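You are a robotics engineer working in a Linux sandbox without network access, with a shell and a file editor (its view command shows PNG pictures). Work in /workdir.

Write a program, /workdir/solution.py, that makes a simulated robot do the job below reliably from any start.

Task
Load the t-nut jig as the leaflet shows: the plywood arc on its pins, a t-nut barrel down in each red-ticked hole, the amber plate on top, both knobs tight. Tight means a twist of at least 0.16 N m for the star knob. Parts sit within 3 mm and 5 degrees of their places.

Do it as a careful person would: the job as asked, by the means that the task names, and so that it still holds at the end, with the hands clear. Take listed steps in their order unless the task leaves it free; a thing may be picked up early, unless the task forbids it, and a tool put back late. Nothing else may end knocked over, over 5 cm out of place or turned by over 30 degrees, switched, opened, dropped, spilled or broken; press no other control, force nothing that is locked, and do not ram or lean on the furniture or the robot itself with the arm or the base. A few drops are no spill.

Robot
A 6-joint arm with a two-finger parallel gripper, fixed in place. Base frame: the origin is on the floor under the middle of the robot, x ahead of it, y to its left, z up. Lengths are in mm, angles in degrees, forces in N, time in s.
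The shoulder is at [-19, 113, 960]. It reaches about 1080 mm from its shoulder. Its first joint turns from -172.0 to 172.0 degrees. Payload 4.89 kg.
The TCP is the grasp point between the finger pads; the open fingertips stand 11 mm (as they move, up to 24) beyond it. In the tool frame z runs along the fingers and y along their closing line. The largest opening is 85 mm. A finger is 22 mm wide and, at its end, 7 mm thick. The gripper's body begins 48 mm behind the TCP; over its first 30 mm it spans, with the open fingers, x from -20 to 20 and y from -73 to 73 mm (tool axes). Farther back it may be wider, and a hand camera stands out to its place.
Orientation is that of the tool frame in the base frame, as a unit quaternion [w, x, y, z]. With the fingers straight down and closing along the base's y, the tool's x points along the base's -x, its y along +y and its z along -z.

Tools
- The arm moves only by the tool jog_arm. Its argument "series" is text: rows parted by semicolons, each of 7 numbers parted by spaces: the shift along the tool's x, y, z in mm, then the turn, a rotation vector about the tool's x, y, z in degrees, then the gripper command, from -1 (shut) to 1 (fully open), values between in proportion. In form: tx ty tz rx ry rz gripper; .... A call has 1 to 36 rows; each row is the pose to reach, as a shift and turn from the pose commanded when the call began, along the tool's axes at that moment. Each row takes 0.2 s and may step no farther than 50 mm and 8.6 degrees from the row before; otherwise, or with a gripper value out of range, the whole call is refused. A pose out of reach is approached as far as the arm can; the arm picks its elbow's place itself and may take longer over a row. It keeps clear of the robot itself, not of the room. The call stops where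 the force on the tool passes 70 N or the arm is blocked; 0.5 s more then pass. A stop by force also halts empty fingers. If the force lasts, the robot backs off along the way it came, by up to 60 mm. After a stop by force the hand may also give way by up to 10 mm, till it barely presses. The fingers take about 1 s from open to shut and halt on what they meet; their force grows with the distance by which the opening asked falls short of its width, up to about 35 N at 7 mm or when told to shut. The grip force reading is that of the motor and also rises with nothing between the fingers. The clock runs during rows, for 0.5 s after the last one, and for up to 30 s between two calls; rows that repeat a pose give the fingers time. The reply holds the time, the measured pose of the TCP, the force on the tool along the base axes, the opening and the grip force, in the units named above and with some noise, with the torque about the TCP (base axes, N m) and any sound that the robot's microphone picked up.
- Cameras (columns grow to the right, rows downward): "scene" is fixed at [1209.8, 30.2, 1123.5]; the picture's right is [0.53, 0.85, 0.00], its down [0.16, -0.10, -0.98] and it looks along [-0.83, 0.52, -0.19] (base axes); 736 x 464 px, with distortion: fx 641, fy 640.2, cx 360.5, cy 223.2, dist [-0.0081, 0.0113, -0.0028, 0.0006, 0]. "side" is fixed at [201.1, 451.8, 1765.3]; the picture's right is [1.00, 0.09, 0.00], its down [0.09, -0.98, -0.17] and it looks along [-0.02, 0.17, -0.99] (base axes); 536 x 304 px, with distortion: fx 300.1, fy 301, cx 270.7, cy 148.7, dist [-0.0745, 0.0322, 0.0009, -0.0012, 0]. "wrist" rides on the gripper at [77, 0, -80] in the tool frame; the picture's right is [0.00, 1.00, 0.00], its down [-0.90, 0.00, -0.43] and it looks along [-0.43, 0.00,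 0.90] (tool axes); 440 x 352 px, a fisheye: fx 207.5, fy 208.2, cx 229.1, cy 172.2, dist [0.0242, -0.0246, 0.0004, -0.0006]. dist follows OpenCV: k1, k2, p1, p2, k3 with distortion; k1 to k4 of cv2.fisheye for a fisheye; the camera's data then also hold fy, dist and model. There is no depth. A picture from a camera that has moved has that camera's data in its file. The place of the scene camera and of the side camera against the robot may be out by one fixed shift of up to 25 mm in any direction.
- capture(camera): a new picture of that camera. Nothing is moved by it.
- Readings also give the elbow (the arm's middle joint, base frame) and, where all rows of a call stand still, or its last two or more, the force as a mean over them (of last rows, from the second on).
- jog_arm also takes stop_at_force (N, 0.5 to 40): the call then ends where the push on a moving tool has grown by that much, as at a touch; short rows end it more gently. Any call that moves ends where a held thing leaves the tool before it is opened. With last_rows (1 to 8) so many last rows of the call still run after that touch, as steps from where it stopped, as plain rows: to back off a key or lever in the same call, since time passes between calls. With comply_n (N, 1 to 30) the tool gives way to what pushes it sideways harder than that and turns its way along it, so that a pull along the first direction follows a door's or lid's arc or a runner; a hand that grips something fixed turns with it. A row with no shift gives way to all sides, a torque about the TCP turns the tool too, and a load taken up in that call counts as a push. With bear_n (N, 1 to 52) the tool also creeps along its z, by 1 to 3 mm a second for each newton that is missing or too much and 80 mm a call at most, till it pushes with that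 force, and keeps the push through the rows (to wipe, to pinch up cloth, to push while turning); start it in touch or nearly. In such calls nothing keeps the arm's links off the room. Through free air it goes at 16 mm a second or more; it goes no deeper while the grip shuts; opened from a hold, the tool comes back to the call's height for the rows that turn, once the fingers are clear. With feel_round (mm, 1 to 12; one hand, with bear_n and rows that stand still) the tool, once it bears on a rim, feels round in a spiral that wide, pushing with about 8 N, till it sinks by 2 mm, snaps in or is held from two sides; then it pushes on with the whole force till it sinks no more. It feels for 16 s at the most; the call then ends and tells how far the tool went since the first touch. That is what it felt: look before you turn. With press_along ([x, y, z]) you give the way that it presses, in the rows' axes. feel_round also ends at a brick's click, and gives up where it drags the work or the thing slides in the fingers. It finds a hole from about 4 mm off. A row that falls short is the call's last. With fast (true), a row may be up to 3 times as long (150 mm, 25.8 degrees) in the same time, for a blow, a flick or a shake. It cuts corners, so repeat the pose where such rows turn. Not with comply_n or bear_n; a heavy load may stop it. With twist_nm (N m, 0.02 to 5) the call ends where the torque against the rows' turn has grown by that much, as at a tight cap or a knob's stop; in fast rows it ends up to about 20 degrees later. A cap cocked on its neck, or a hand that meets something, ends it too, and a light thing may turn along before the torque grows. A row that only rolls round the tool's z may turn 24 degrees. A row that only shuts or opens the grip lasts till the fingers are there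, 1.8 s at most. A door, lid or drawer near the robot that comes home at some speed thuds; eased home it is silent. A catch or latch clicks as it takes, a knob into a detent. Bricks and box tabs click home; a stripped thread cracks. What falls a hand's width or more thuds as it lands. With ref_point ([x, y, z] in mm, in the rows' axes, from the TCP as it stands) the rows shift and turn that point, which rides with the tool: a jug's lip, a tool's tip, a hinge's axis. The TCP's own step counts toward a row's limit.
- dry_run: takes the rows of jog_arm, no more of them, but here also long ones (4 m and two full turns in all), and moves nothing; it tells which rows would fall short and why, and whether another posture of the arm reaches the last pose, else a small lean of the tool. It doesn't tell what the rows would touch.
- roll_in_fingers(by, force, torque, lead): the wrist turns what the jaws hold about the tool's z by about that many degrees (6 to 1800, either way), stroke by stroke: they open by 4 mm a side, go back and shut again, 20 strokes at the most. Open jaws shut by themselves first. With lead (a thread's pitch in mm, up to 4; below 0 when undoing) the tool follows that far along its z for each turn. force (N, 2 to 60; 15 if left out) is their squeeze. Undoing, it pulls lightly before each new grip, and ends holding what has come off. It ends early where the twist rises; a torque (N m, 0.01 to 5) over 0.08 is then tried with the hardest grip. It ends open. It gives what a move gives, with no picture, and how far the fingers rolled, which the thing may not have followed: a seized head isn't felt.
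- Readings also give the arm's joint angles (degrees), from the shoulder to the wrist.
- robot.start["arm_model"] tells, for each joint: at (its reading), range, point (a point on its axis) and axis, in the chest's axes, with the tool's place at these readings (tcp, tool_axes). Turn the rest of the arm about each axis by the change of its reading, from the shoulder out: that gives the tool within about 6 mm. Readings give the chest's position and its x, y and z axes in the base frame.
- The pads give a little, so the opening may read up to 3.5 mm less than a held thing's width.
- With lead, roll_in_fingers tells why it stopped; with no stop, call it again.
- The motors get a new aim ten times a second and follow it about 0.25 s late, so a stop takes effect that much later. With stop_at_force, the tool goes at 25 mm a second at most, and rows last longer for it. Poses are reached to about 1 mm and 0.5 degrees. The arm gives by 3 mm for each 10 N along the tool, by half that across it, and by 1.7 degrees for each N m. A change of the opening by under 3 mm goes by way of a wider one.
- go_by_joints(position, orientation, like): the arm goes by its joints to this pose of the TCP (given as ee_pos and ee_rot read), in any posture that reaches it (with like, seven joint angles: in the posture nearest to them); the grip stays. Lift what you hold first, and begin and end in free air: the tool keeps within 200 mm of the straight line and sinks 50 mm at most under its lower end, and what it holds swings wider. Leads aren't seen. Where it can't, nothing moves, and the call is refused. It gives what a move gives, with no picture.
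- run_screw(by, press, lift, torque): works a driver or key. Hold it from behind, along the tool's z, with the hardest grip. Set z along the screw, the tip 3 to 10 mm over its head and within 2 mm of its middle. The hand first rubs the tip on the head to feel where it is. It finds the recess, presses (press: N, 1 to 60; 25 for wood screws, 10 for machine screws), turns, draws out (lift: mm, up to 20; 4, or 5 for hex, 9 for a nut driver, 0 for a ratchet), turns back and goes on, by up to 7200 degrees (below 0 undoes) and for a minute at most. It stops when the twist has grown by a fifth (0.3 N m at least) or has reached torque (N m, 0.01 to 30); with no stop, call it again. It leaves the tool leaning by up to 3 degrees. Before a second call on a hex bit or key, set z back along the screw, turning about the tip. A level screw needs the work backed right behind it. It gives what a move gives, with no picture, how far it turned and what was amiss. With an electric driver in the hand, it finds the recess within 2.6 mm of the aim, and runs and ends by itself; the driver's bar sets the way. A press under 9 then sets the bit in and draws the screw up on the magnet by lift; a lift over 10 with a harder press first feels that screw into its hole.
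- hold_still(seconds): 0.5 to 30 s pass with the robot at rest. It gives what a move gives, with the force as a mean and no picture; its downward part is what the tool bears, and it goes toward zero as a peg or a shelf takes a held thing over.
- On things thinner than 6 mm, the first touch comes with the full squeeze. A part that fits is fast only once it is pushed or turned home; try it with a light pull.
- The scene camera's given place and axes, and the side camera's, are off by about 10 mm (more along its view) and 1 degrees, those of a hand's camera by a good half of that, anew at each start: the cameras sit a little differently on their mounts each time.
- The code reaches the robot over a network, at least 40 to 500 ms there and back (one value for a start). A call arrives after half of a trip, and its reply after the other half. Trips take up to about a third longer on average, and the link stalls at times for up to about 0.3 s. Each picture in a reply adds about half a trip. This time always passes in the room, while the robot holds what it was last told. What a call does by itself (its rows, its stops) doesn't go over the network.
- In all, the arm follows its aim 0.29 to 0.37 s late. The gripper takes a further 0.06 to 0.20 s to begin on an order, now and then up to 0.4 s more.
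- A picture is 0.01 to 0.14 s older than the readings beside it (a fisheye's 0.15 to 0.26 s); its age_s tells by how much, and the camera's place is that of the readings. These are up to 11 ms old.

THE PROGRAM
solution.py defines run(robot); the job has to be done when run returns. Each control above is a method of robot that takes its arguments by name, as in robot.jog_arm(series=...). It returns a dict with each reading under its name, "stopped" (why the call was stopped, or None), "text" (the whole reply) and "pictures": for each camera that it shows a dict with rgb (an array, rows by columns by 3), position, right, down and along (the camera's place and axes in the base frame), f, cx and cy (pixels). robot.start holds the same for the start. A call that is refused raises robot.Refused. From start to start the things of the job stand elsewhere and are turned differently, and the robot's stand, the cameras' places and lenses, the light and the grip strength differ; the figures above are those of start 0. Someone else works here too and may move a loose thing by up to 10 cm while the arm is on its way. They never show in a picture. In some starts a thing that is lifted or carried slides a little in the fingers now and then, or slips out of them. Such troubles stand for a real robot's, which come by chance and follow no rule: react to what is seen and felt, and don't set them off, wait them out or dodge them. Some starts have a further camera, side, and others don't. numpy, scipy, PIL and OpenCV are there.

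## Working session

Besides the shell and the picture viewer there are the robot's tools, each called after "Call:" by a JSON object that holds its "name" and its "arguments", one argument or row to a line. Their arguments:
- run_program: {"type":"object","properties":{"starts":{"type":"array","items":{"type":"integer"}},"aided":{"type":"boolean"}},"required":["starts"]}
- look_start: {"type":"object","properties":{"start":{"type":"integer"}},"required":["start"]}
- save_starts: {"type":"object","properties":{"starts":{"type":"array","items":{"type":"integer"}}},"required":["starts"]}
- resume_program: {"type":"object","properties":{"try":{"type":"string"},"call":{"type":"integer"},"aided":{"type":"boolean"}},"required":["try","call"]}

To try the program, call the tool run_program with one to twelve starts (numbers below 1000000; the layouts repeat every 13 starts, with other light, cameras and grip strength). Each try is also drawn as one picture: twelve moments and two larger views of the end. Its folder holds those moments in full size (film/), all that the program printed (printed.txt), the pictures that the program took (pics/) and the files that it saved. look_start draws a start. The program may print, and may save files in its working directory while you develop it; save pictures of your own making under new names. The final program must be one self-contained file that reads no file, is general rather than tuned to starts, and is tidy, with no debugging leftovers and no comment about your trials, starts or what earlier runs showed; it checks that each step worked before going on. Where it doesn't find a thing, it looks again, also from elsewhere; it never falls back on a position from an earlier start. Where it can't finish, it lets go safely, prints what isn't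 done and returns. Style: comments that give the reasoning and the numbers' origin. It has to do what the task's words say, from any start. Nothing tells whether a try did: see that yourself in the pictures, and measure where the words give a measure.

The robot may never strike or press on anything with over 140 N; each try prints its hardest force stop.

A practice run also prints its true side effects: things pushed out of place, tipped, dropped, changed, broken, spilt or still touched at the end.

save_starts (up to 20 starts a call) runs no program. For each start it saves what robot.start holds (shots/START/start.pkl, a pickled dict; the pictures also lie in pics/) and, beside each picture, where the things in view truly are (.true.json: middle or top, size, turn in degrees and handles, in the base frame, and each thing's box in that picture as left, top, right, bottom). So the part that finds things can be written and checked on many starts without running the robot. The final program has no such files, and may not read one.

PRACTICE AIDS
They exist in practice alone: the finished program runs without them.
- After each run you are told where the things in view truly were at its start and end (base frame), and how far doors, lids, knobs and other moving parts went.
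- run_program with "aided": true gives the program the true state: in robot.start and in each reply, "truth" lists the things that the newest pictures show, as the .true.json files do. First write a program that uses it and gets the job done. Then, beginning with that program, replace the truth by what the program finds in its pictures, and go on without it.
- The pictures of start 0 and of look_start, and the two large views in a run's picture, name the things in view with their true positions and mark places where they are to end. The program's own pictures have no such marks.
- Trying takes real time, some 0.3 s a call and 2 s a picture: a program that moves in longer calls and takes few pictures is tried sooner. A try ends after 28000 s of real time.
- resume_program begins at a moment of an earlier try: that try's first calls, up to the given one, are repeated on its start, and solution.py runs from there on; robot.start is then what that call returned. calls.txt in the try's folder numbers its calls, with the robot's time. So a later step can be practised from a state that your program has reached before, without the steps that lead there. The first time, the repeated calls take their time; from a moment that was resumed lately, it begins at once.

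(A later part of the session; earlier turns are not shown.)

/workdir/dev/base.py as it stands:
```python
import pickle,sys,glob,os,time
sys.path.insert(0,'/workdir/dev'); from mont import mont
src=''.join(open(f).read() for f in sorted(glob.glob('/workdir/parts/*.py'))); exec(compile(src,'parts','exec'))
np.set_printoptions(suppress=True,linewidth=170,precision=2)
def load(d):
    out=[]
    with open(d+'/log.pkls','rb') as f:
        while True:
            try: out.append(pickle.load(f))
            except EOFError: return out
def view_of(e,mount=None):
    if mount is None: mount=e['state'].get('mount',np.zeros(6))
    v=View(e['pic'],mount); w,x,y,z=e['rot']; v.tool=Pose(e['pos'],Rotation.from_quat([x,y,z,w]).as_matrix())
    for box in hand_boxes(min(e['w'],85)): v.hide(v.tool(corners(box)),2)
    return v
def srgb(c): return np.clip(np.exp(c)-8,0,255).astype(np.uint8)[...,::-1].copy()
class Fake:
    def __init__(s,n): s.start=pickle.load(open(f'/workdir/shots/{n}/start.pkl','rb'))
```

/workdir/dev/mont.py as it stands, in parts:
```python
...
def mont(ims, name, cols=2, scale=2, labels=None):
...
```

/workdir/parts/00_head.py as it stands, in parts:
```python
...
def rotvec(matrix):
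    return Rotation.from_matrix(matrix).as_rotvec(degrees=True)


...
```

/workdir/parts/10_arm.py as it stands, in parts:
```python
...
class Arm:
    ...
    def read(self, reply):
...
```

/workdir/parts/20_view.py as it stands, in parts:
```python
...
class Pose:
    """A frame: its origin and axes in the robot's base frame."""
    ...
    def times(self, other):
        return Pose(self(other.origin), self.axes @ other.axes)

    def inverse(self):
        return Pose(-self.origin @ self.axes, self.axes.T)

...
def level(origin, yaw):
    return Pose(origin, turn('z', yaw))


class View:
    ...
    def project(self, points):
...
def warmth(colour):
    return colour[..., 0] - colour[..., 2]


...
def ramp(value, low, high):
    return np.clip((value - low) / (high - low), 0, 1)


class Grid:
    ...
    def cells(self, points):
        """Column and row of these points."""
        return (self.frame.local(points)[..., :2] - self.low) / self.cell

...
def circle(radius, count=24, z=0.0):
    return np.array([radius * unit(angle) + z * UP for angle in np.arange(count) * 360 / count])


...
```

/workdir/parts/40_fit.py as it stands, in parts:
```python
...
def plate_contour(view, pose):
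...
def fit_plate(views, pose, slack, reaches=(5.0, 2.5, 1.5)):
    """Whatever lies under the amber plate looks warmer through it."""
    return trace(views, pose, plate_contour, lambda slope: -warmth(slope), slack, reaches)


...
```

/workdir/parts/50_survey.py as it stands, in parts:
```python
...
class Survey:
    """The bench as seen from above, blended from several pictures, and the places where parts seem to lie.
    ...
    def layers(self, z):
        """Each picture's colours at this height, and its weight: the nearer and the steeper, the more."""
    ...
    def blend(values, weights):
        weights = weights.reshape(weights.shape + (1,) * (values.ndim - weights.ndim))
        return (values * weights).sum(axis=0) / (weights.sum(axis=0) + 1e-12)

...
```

```bash
cd /workdir; sed -n '/> grasp Nut.*\/63/,/< locate/p' runs/013_start1/trace.txt | grep -v -E "pic|share|choose" | head -34 | sed -E "s/rows //; s/stopped in.*asked.*/TOUCH/; s/'//g" | cut -c1-200; grep -E "locate" runs/013_start1/trace.txt | sed 's/^ *//' | head -42 | cut -c1-150
```

```text
   > grasp Nut@[462.67 411.2  746.44]/63 s30 P([457.73 407.51 768.99] rv[  56.78 -170.81   -0.  ]) 32.00
    #412 jog_ t789 [457.3 407.2 847.8] yaw 216.83 lean -0.07 side 0.22 w 32.3 F [-0.1  0.6  0.1] 12   
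    #413 jog_ t790 [458.7 409.3 799.6] yaw 216.83 lean -0.14 side 0.07 w 32.3 F [ 0.3  0.6 -0.2] 2   
    > confirm Nut@[462.67 411.2  746.44]/63 s30
     < strayed [P([468.36 415.71 742.93] rv[ 20.19 -60.73  32.94]) 0.50] of P([468.11 415.27 742.93] rv[ 20.19 -60.73  32.94]) rel P([ 0.21  0.2  -0.41] rv[0. 0. 0.]) TRUE [463.0, 412.0, 747.0] yaw -8
    #416 jog_ t796 [457.7 408.  768.8] yaw 216.83 lean -0.14 side 0.07 w 32.3 F [0.6 0.3 0.4] 11 {comply_n: 20, stop_at_force: 6}  
    > confirm Nut@[462.67 411.2  746.44]/63 s30
     < strayed [P([468.98 415.77 742.93] rv[ 20.19 -60.73  32.94]) 1.00] of P([468.11 415.27 742.93] rv[ 20.19 -60.73  32.94]) rel P([ 0.45 -0.12 -0.88] rv[0. 0. 0.]) TRUE [463.0, 412.0, 747.0] yaw -8
    #419 jog_ t800 [457.7 408.  768.8] yaw 216.83 lean -0.14 side 0.07 w 21.3 F [ 0.8 -0.1  0.1] 2   
    #420 jog_ t802 [457.7 407.8 798.5] yaw 216.83 lean -0.14 side 0.07 w 21.3 F [ 0.  -0.3 -0.6] 6 {comply_n: 20}  
   > set_down 
    #421 jog_ t806 [480.1 425.2 799.6] yaw 240.08 lean 62.94 side -0.07 w 21.3 F [0.2 0.1 0.4] 9   
    #422 jog_ t807 [481.1 424.6 792.1] yaw 239.98 lean 62.84 side -0.09 w 21.3 F [-0.1 -0.3  1. ] 1   
    #423 jog_ t810 [481.6 425.6 766.8] yaw 240.11 lean 62.86 side -0.12 w 21.3 F [ 0.1 -0.8  0.4] 9 {comply_n: 20, stop_at_force: 6}  
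    #424 jog_ t812 [480.5 425.7 763.8] yaw 239.93 lean 62.79 side -0.12 w 21.3 F [ 0.9 -0.4  0.8] 6 {comply_n: 20, stop_at_force: 3} TOUCH
    > release 32.00
     #425 jog_ t814 [480.5 425.7 763.8] yaw 240.06 lean 62.81 side -0.03 w 32.5 F [-0.7 -0.3  0.2] 2   
     #426 jog_ t816 [480.6 425.7 793.6] yaw 240.06 lean 62.81 side -0.03 w 32.5 F [-0.4  0.5  0.3] 6 {comply_n: 20}  
    < release Nut@[472.21 410.55 748.45]/63 s30  2s
   > measure Nut@[472.24 410.55 747.09]/0
    #427 jog_ t817 [479.9 425.4 821.3] yaw 240.06 lean 62.81 side -0.03 w 32.5 F [-0.5 -0.6  0.8] 2   
    #428 jog_ t820 [471.9 411.2 822.2] yaw 219.62 lean -0.07 side -0.15 w 85.3 F [ 1.  -0.3 -0.3] 9   
    #431 jog_ t826 [472.2 410.3 822.2] yaw -59.84 lean -0.10 side 0.06 w 85.3 F [ 0.6  0.3 -0.4] 11   
    < locate True Nut@[471.95 411.37 747.02]/0 s53 yaw 0.0 TRUE [472.0, 412.0, 748.0] yaw -83.0 tilt 0 1s
   > grasp Nut@[573.89 351.92 746.44]/63 s22 P([580.05 352.13 768.99] rv[179.97   3.17   0.  ]) 32.00
    #537 jog_ t1025 [578.8 351.2 802.4] yaw -35.64 lean -0.18 side -0.18 w 31.6 F [-1.7  0.5  0.7] 22   
    #538 jog_ t1027 [580.1 351.4 802.4] yaw 1.72 lean -0.23 side -0.23 w 31.6 F [0.8 0.4 0.4] 5   
    #539 jog_ t1028 [579.8 352.9 799.7] yaw 1.60 lean -0.23 side -0.23 w 31.6 F [0.8 0.4 0.1] 1   
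    > confirm Nut@[573.89 351.92 746.44]/63 s22
     < strayed [P([566.84 351.24 742.93] rv[ -93.15   -1.64 -152.  ]) 0.50] of P([567.09 351.68 742.93] rv[ -93.15   -1.64 -152.  ]) rel P([ 0.12  0.42 -0.24] rv[0. 0. 0.]) TRUE [574.0, 352.0, 747.0] 
    #542 jog_ t1034 [580.4 352.1 769.8] yaw 1.60 lean -0.23 side -0.23 w 31.6 F [ 0.1 -0.5  0.1] 11 {comply_n: 20, stop_at_force: 6}  
    > confirm Nut@[573.89 351.92 746.44]/63 s22
     < strayed [P([567.59 351.68 742.93] rv[ -93.15   -1.64 -152.  ]) 0.50] of P([567.09 351.68 742.93] rv[ -93.15   -1.64 -152.  ]) rel P([-0.23  0.02  0.45] rv[0. 0. 0.]) TRUE [574.0, 352.0, 747.0] 
    #545 jog_ t1038 [580.3 352.4 769.1] yaw 1.60 lean -0.23 side -0.23 w 21.5 F [-0.2 -0.9 -0.4] 2   
< locate True Arc@[480.21 457.65 747.04]/0 yaw -40.3 TRUE [481.0, 458.0, 747.0] yaw -40.0 tilt 0 1s
< locate True Plate@[737.1  195.21 744.44]/0 yaw -29.9 TRUE [737.0, 196.0, 745.0] yaw -30.0 tilt 0 0s
< locate True Knob@[960.67 345.24 752.39]/0 yaw 13.6 TRUE [961.0, 345.0, 753.0] yaw -137.0 tilt 0 0s
< locate True Knob@[950.31 243.31 752.6 ]/0 yaw -6.5 TRUE [950.0, 244.0, 753.0] yaw 24.0 tilt 0 0s
< locate True Nut@[467.29 545.77 747.04]/0 s54 yaw 0.0 TRUE [467.0, 546.0, 748.0] yaw 170.0 tilt 0 1s
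< locate True Nut@[423.1  563.21 747.27]/0 s54 yaw 0.0 TRUE [423.0, 564.0, 748.0] yaw 107.0 tilt 0 1s
< locate True Nut@[470.11 421.41 746.48]/63 s34 yaw 46.4 TRUE [471.0, 422.0, 747.0] yaw -76.0 tilt 63 1s
< locate True Nut@[470.22 421.04 746.44]/63 s28 yaw 44.1 TRUE [471.0, 422.0, 747.0] yaw -76.0 tilt 63 1s
< locate True Nut@[517.13 334.9  747.09]/180 s24 yaw 180.0 TRUE [517.0, 335.0, 748.0] yaw 84.0 tilt 180 1s
< locate True Nut@[516.54 334.24 747.09]/180 s26 yaw 180.0 TRUE [517.0, 335.0, 748.0] yaw 84.0 tilt 180 1s
< locate True Nut@[512.29 504.47 746.92]/0 s52 yaw 0.0 TRUE [512.0, 505.0, 748.0] yaw 95.0 tilt 0 1s
< locate True Nut@[679.43 584.09 746.88]/0 s56 yaw 0.0 TRUE [680.0, 585.0, 748.0] yaw -34.0 tilt 0 1s
< locate True Arc@[481.99 438.12 746.95]/0 yaw -36.7 TRUE [483.0, 439.0, 747.0] yaw -37.0 tilt 0 1s
< locate True Plate@[737.01 195.17 744.41]/0 yaw -30.0 TRUE [737.0, 196.0, 745.0] yaw -30.0 tilt 0 0s
< locate True Knob@[960.31 345.29 752.4 ]/0 yaw 13.5 TRUE [961.0, 345.0, 753.0] yaw -137.0 tilt 0 0s
< locate True Knob@[950.19 243.35 752.72]/0 yaw -6.9 TRUE [950.0, 244.0, 753.0] yaw 24.0 tilt 0 0s
< locate True Nut@[462.58 411.45 746.48]/63 s37 yaw 37.9 TRUE [463.0, 412.0, 747.0] yaw -82.0 tilt 63 1s
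< locate True Nut@[462.67 411.2  746.44]/63 s30 yaw 36.8 TRUE [463.0, 412.0, 747.0] yaw -82.0 tilt 63 2s
< locate True Nut@[512.38 504.72 746.86]/0 s54 yaw 0.0 TRUE [512.0, 505.0, 748.0] yaw 95.0 tilt 0 1s
< locate True Nut@[516.93 334.98 747.09]/180 s29 yaw 180.0 TRUE [517.0, 335.0, 748.0] yaw 84.0 tilt 180 1s
< locate True Nut@[517.07 334.15 747.09]/180 s28 yaw 180.0 TRUE [517.0, 335.0, 748.0] yaw 84.0 tilt 180 2s
< locate True Nut@[467.26 545.82 747.03]/0 s54 yaw 0.0 TRUE [467.0, 546.0, 748.0] yaw 170.0 tilt 0 1s
< locate True Nut@[423.05 563.26 747.09]/0 s55 yaw 0.0 TRUE [423.0, 564.0, 748.0] yaw 107.0 tilt 0 1s
< locate True Nut@[679.42 584.42 747.2 ]/0 s56 yaw 0.0 TRUE [680.0, 585.0, 748.0] yaw -34.0 tilt 0 1s
< locate True Nut@[471.95 411.37 747.02]/0 s53 yaw 0.0 TRUE [472.0, 412.0, 748.0] yaw -83.0 tilt 0 1s
< locate True Plate@[736.91 195.16 744.42]/0 yaw -30.1 TRUE [737.0, 196.0, 745.0] yaw -30.0 tilt 0 0s
< locate True Knob@[950.15 243.11 752.59]/0 yaw -5.7 TRUE [950.0, 244.0, 753.0] yaw 24.0 tilt 0 0s
< locate True Knob@[960.6  345.33 752.48]/0 yaw 13.0 TRUE [961.0, 345.0, 753.0] yaw -137.0 tilt 0 0s
< locate True Nut@[575.16 346.05 746.48]/63 s20 yaw -170.4 TRUE [574.0, 352.0, 747.0] yaw 64.0 tilt 63 1s
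< locate True Nut@[573.89 351.92 746.44]/63 s22 yaw -178.0 TRUE [574.0, 352.0, 747.0] yaw 64.0 tilt 63 2s
< locate True Nut@[575.24 309.28 747.07]/0 s57 yaw -0.0 TRUE [575.0, 309.0, 748.0] yaw -113.0 tilt 0 1s
< locate False Plate@[983.97  85.8  744.42]/0 yaw 45.2 TRUE [723.0, 440.0, 786.0] yaw -45.0 tilt 0 0s
< locate True Knob@[950.17 243.15 752.57]/0 yaw -5.4 TRUE [950.0, 244.0, 753.0] yaw 24.0 tilt 0 0s
< locate True Knob@[960.67 345.15 752.61]/0 yaw 13.4 TRUE [961.0, 345.0, 753.0] yaw -137.0 tilt 0 0s
< locate False Plate@[983.85  86.07 744.45]/0 yaw 45.2 TRUE [723.0, 440.0, 786.0] yaw -45.0 tilt 0 0s
< locate True Knob@[950.57 243.28 752.7 ]/0 yaw -6.1 TRUE [950.0, 244.0, 753.0] yaw 24.0 tilt 0 0s
< locate True Knob@[960.71 345.1  752.49]/0 yaw 13.7 TRUE [961.0, 345.0, 753.0] yaw -137.0 tilt 0 0s
< locate False Plate@[986.23  96.41 744.57]/0 yaw 44.7 TRUE [723.0, 440.0, 786.0] yaw -45.0 tilt 0 0s
< locate True Knob@[960.4  345.34 752.51]/0 yaw 13.0 TRUE [961.0, 345.0, 753.0] yaw -137.0 tilt 0 1s
< locate True Knob@[950.3  243.36 752.61]/0 yaw -5.7 TRUE [950.0, 244.0, 753.0] yaw 24.0 tilt 0 1s
< locate False Plate@[984.28  85.96 744.45]/0 yaw 45.2 TRUE [723.0, 440.0, 786.0] yaw -45.0 tilt 0 0s
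< locate True Knob@[960.42 345.34 752.45]/0 yaw 12.9 TRUE [961.0, 345.0, 753.0] yaw -137.0 tilt 0 1s
```

```bash
cd /workdir; cat > dev/g1.py <<'E'
exec(open('/workdir/dev/base.py').read())
ims=[]
for d in sys.argv[1:]:
    L=load(d); jig=level(*L[-1]['state']['jig'])
    I=[i for i,e in enumerate(L) if e['tag']=='load/insert'][-1]
    seat=Pose(jig((0,12,41.6)),jig.axes)
    V=[view_of(e) for e in L[I+1:I+3]]
    for sl in [(4,4,3,3,3,20),(4,4,3,.1,3,20)]:
        p,s=fit_plate(V,seat,sl,(4,2,1.5)); r=seat.inverse().times(p); print(d,r.origin,rotvec(r.axes),s)
    for v in [view_of(L[I])]+V[:1]:
        im=cv2.resize(v.rgb[...,::-1].astype(np.uint8),None,fx=2,fy=2,interpolation=cv2.INTER_CUBIC)
        if v in V:
            for q in v.project(seat(plate_contour(v,seat)[0])): cv2.circle(im,tuple(np.round(2*q+.5).astype(int)),1,(0,255,0),-1)
        ims.append(im)
mont(ims[:4],'v/a.png',2,1)
E
python3 dev/g1.py runs/013_start7 runs/013_start2 runs/013_start1
```

```text
runs/013_start7 [-0.16 -1.26  1.63] [-2.    0.59  0.2 ] 0.6358695652173914
runs/013_start7 [-0.16 -1.33  1.65] [-0.04  0.51  0.09] 0.5978260869565217
runs/013_start2 [ 0.5  -0.05 -0.07] [-2.56  0.41  0.34] 0.6912751677852349
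runs/013_start2 [ 0.06 -0.6   1.13] [-0.03  0.1   0.19] 0.6174496644295302
runs/013_start1 [0.14 0.2  1.02] [-1.61  0.25  0.23] 0.6274509803921569
runs/013_start1 [0.18 0.35 0.64] [-0.02  0.    0.1 ] 0.6209150326797386
```

View /workdir/v/a.png

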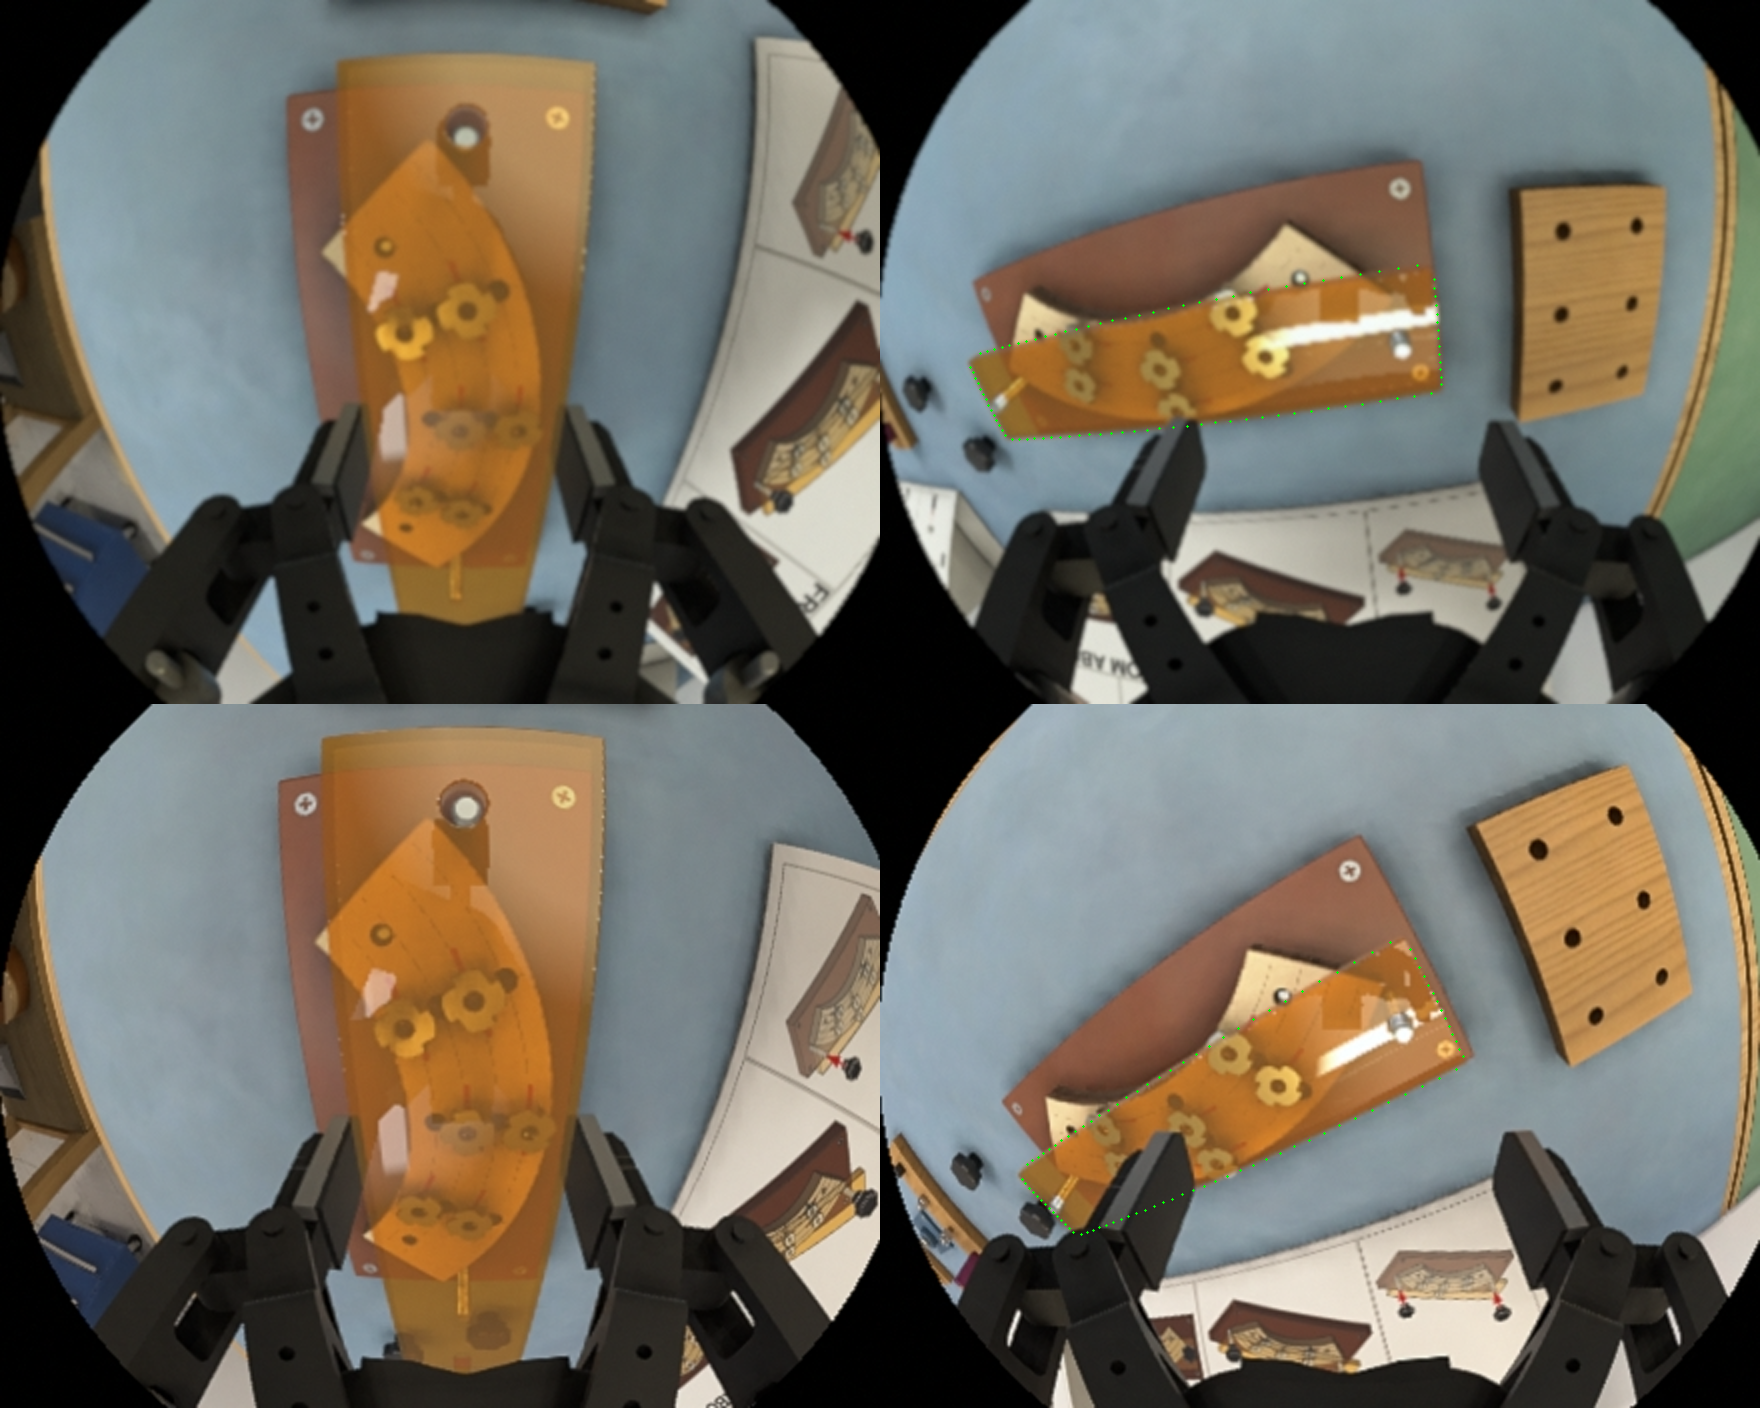

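```bash
cd /workdir; cat > dev/g2.py <<'E'
exec(open('/workdir/dev/base.py').read())
ims=[]
for d,k in (('runs/013_start7',-1),('runs/013_start1',-1),('runs/013_start0',1),('runs/013_start1',2)):
    L=load(d); jig=level(*L[-1]['state']['jig'])
    I=[i for i,e in enumerate(L) if e['tag']=='load/take_stock']; I=[I[j:j+8] for j in range(0,len(I),8)][k]
    S=Survey([view_of(L[i]) for i in I],jig); C=S.blend(*S.layers(25.)); ref=np.median(C[S.bare&S.on_bench],axis=0); D=C-ref
    def at(x,y): c,r=np.round(S.grid.cells(jig((x,y,0)))).astype(int); v=np.median(D[r-2:r+3,c-2:c+3].reshape(-1,3),axis=0); return '(%.2f %.2f %.2f)'%(v[0]-v[1],v[1]-v[2],v.mean())
    print(d,'base',at(0,-48),'board',at(-234,0),'p/base',at(100,28),'p/arc',at(25,15),'arc',at(-85,-30),'platebench',at(250,-150))
    sl=(slice(40,330),slice(40,560))
    ims+= [srgb(C)[sl][::-1], cv2.applyColorMap(np.uint8(255*ramp(D[...,1]-D[...,2],-.1,1.2)),cv2.COLORMAP_JET)[sl][::-1], cv2.applyColorMap(np.uint8(255*ramp(warmth(D),-.1,1.5)),cv2.COLORMAP_JET)[sl][::-1]]
mont(ims,'v/a.png',3,1.1)
E
python3 dev/g2.py
```

```text
runs/013_start7 base (0.43 0.25 -0.28) board (0.39 0.55 -0.16) p/base (0.42 0.52 -0.28) p/arc (0.48 0.64 -0.24) arc (0.28 0.34 -0.02) platebench (-0.02 -0.01 -0.02)
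runs/013_start1 base (0.45 0.25 -0.34) board (0.42 0.55 -0.14) p/base (0.42 0.49 -0.25) p/arc (0.49 0.56 -0.22) arc (0.30 0.34 -0.02) platebench (-0.01 -0.03 0.05)
runs/013_start0 base (0.46 0.26 -0.24) board (0.40 0.55 -0.09) p/base (0.47 0.30 -0.40) p/arc (0.51 0.29 -0.32) arc (0.47 0.28 -0.33) platebench (-0.01 -0.01 0.06)
runs/013_start1 base (0.45 0.24 -0.33) board (0.41 0.53 -0.11) p/base (0.43 0.27 -0.50) p/arc (0.26 0.32 0.22) arc (0.30 0.33 -0.02) platebench (0.26 0.45 -0.17)
```

View /workdir/v/a.png

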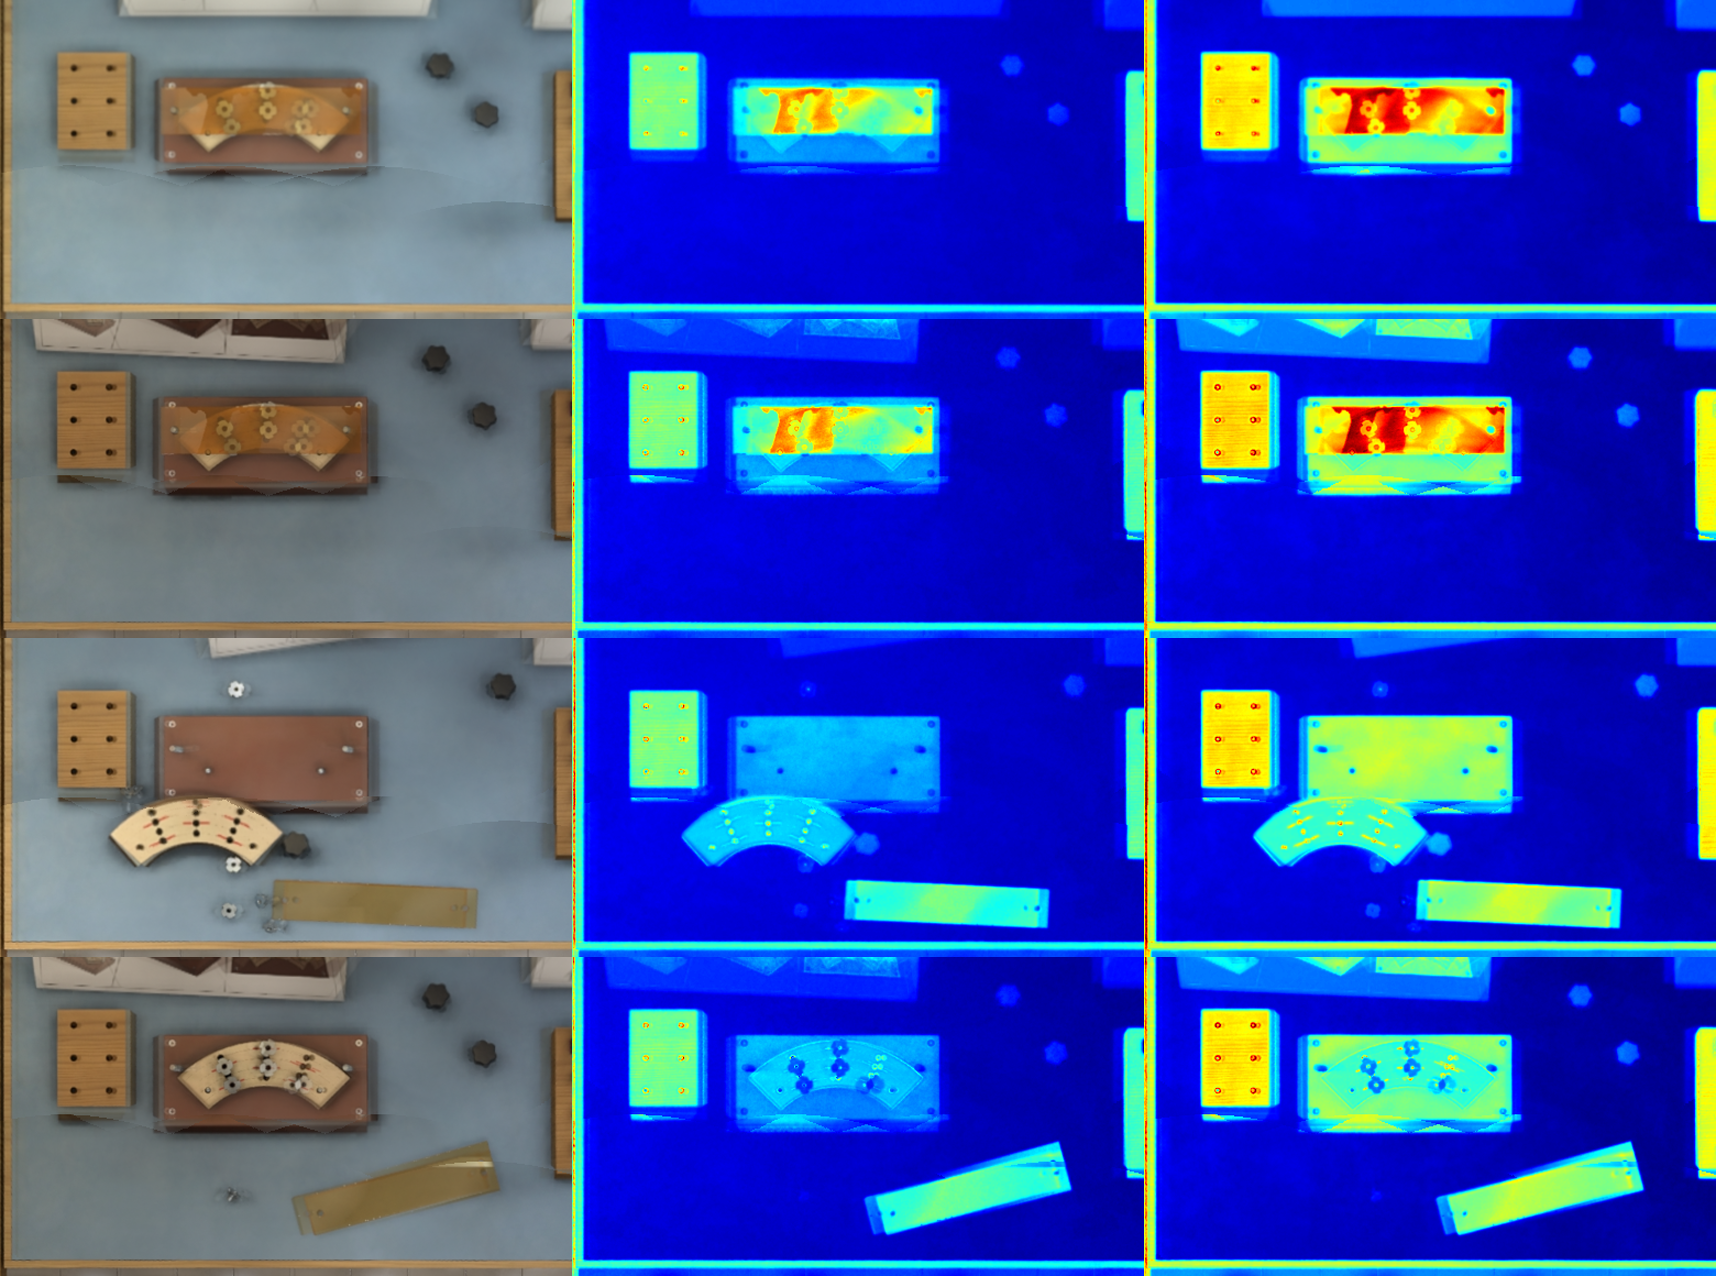

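```bash
cd /workdir; grep -B7 -m1 "fell short of its aim (None)" runs/013_start1/trace.txt | cut -c1-190; grep -B5 -m1 "no room or no reach" runs/013_start2/trace.txt | cut -c1-190;  sed -n '/> insert/,/< insert/p' runs/013_start2/trace.txt | grep "comply_n.: 2," | head -7 | cut -c1-100; grep -E "^ *< (take_stock|fetch|load|find_jig)" runs/013_start7/trace.txt | head -22 | awk '{printf "%s:%s ",$2,$NF}'
```

```text
   #816 jog_ t1544 [955.1 267.8 849.6] yaw 259.83 lean -15.19 side -0.12 w 85.2 F [ 0.2  0.  -0.2] rows 2   
   #817 jog_ t1546 [955.3 267.8 879.9] yaw 259.81 lean -15.20 side -0.28 w 85.2 F [-0.6 -0.7 -0.3] rows 6 {'comply_n': 20}  
  > take_stock 
   > rise 
    #818 jog_ t1548 [905.  253.8 937.9] yaw 259.81 lean -15.36 side -0.26 w 85.2 F [-0.6 -0.4 -1. ] rows 4   
    #819 jog_ t1550 [628.3 344.  942.7] yaw 225.02 lean -8.01 side 0.16 w 85.2 F [-0.9 -0.6  0.2] rows 7   
   #820 jog_ t1554 [416.5 517.4 946.2] yaw 225.03 lean -7.80 side 0.24 w 85.2 F [0.4 0.3 0.2] rows 7   
  <! take_stock the arm fell short of its aim (None)
    < choose [P([766.91 663.04 821.95] rv[-56.69 155.75   7.46]) 85.00]  1s
    #369 jog_ t561 [662.5 622.8 941.6] yaw -89.76 lean -7.87 side -0.10 w 85.3 F [-0.2  0.3 -0.8] rows 3   
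    #370 jog_ t563 [730.4 630.7 940.5] yaw 220.07 lean -14.75 side -0.12 w 85.3 F [0.2 0.7 1. ] rows 7   
    #371 jog_ t565 [766.2 662.8 822.8] yaw 220.21 lean -14.76 side -0.14 w 85.3 F [ 0.5  0.6 -0.2] rows 6   
    #373 pic 85
    <! choose the hand has no room or no reach there
   #143 jog_ t221 [350.  828.1 788.4] yaw 180.00 lean -0.23 side -0.23 w 62.8 F [-0.3 -0.4 -0.7] row
   #146 jog_ t225 [349.9 828.5 788.4] yaw 179.77 lean -0.23 side -0.57 w 62.8 F [ 0.6 -0.3 -0.6] row
   #149 jog_ t230 [349.7 829.6 789.5] yaw 179.65 lean -0.23 side -0.80 w 62.8 F [-0.2  0.2  0.6] row
   #152 jog_ t234 [349.2 830.1 789.6] yaw 179.65 lean -0.35 side -1.14 w 62.8 F [-0.4  0.   0.3] row
   #155 jog_ t239 [349.4 828.6 787.9] yaw 179.77 lean -0.35 side -1.26 w 62.8 F [ 0.6  0.4 -0.4] row
   #158 jog_ t245 [349.2 828.  779.6] yaw 179.99 lean -0.80 side -1.15 w 62.8 F [ 0.6 -0.2  0.3] row
   #182 jog_ t281 [305.2 801.6 799.9] yaw 210.13 lean 0.24 side 0.42 w 22.0 F [-0.8 -0.8  3.3] rows 
find_jig:35s take_stock:124s load:164s load:27s load:30s load:34s load:31s load:34s load:30s take_stock:60s take_stock:57s take_stock:63s take_stock:60s take_stock:54s 
```

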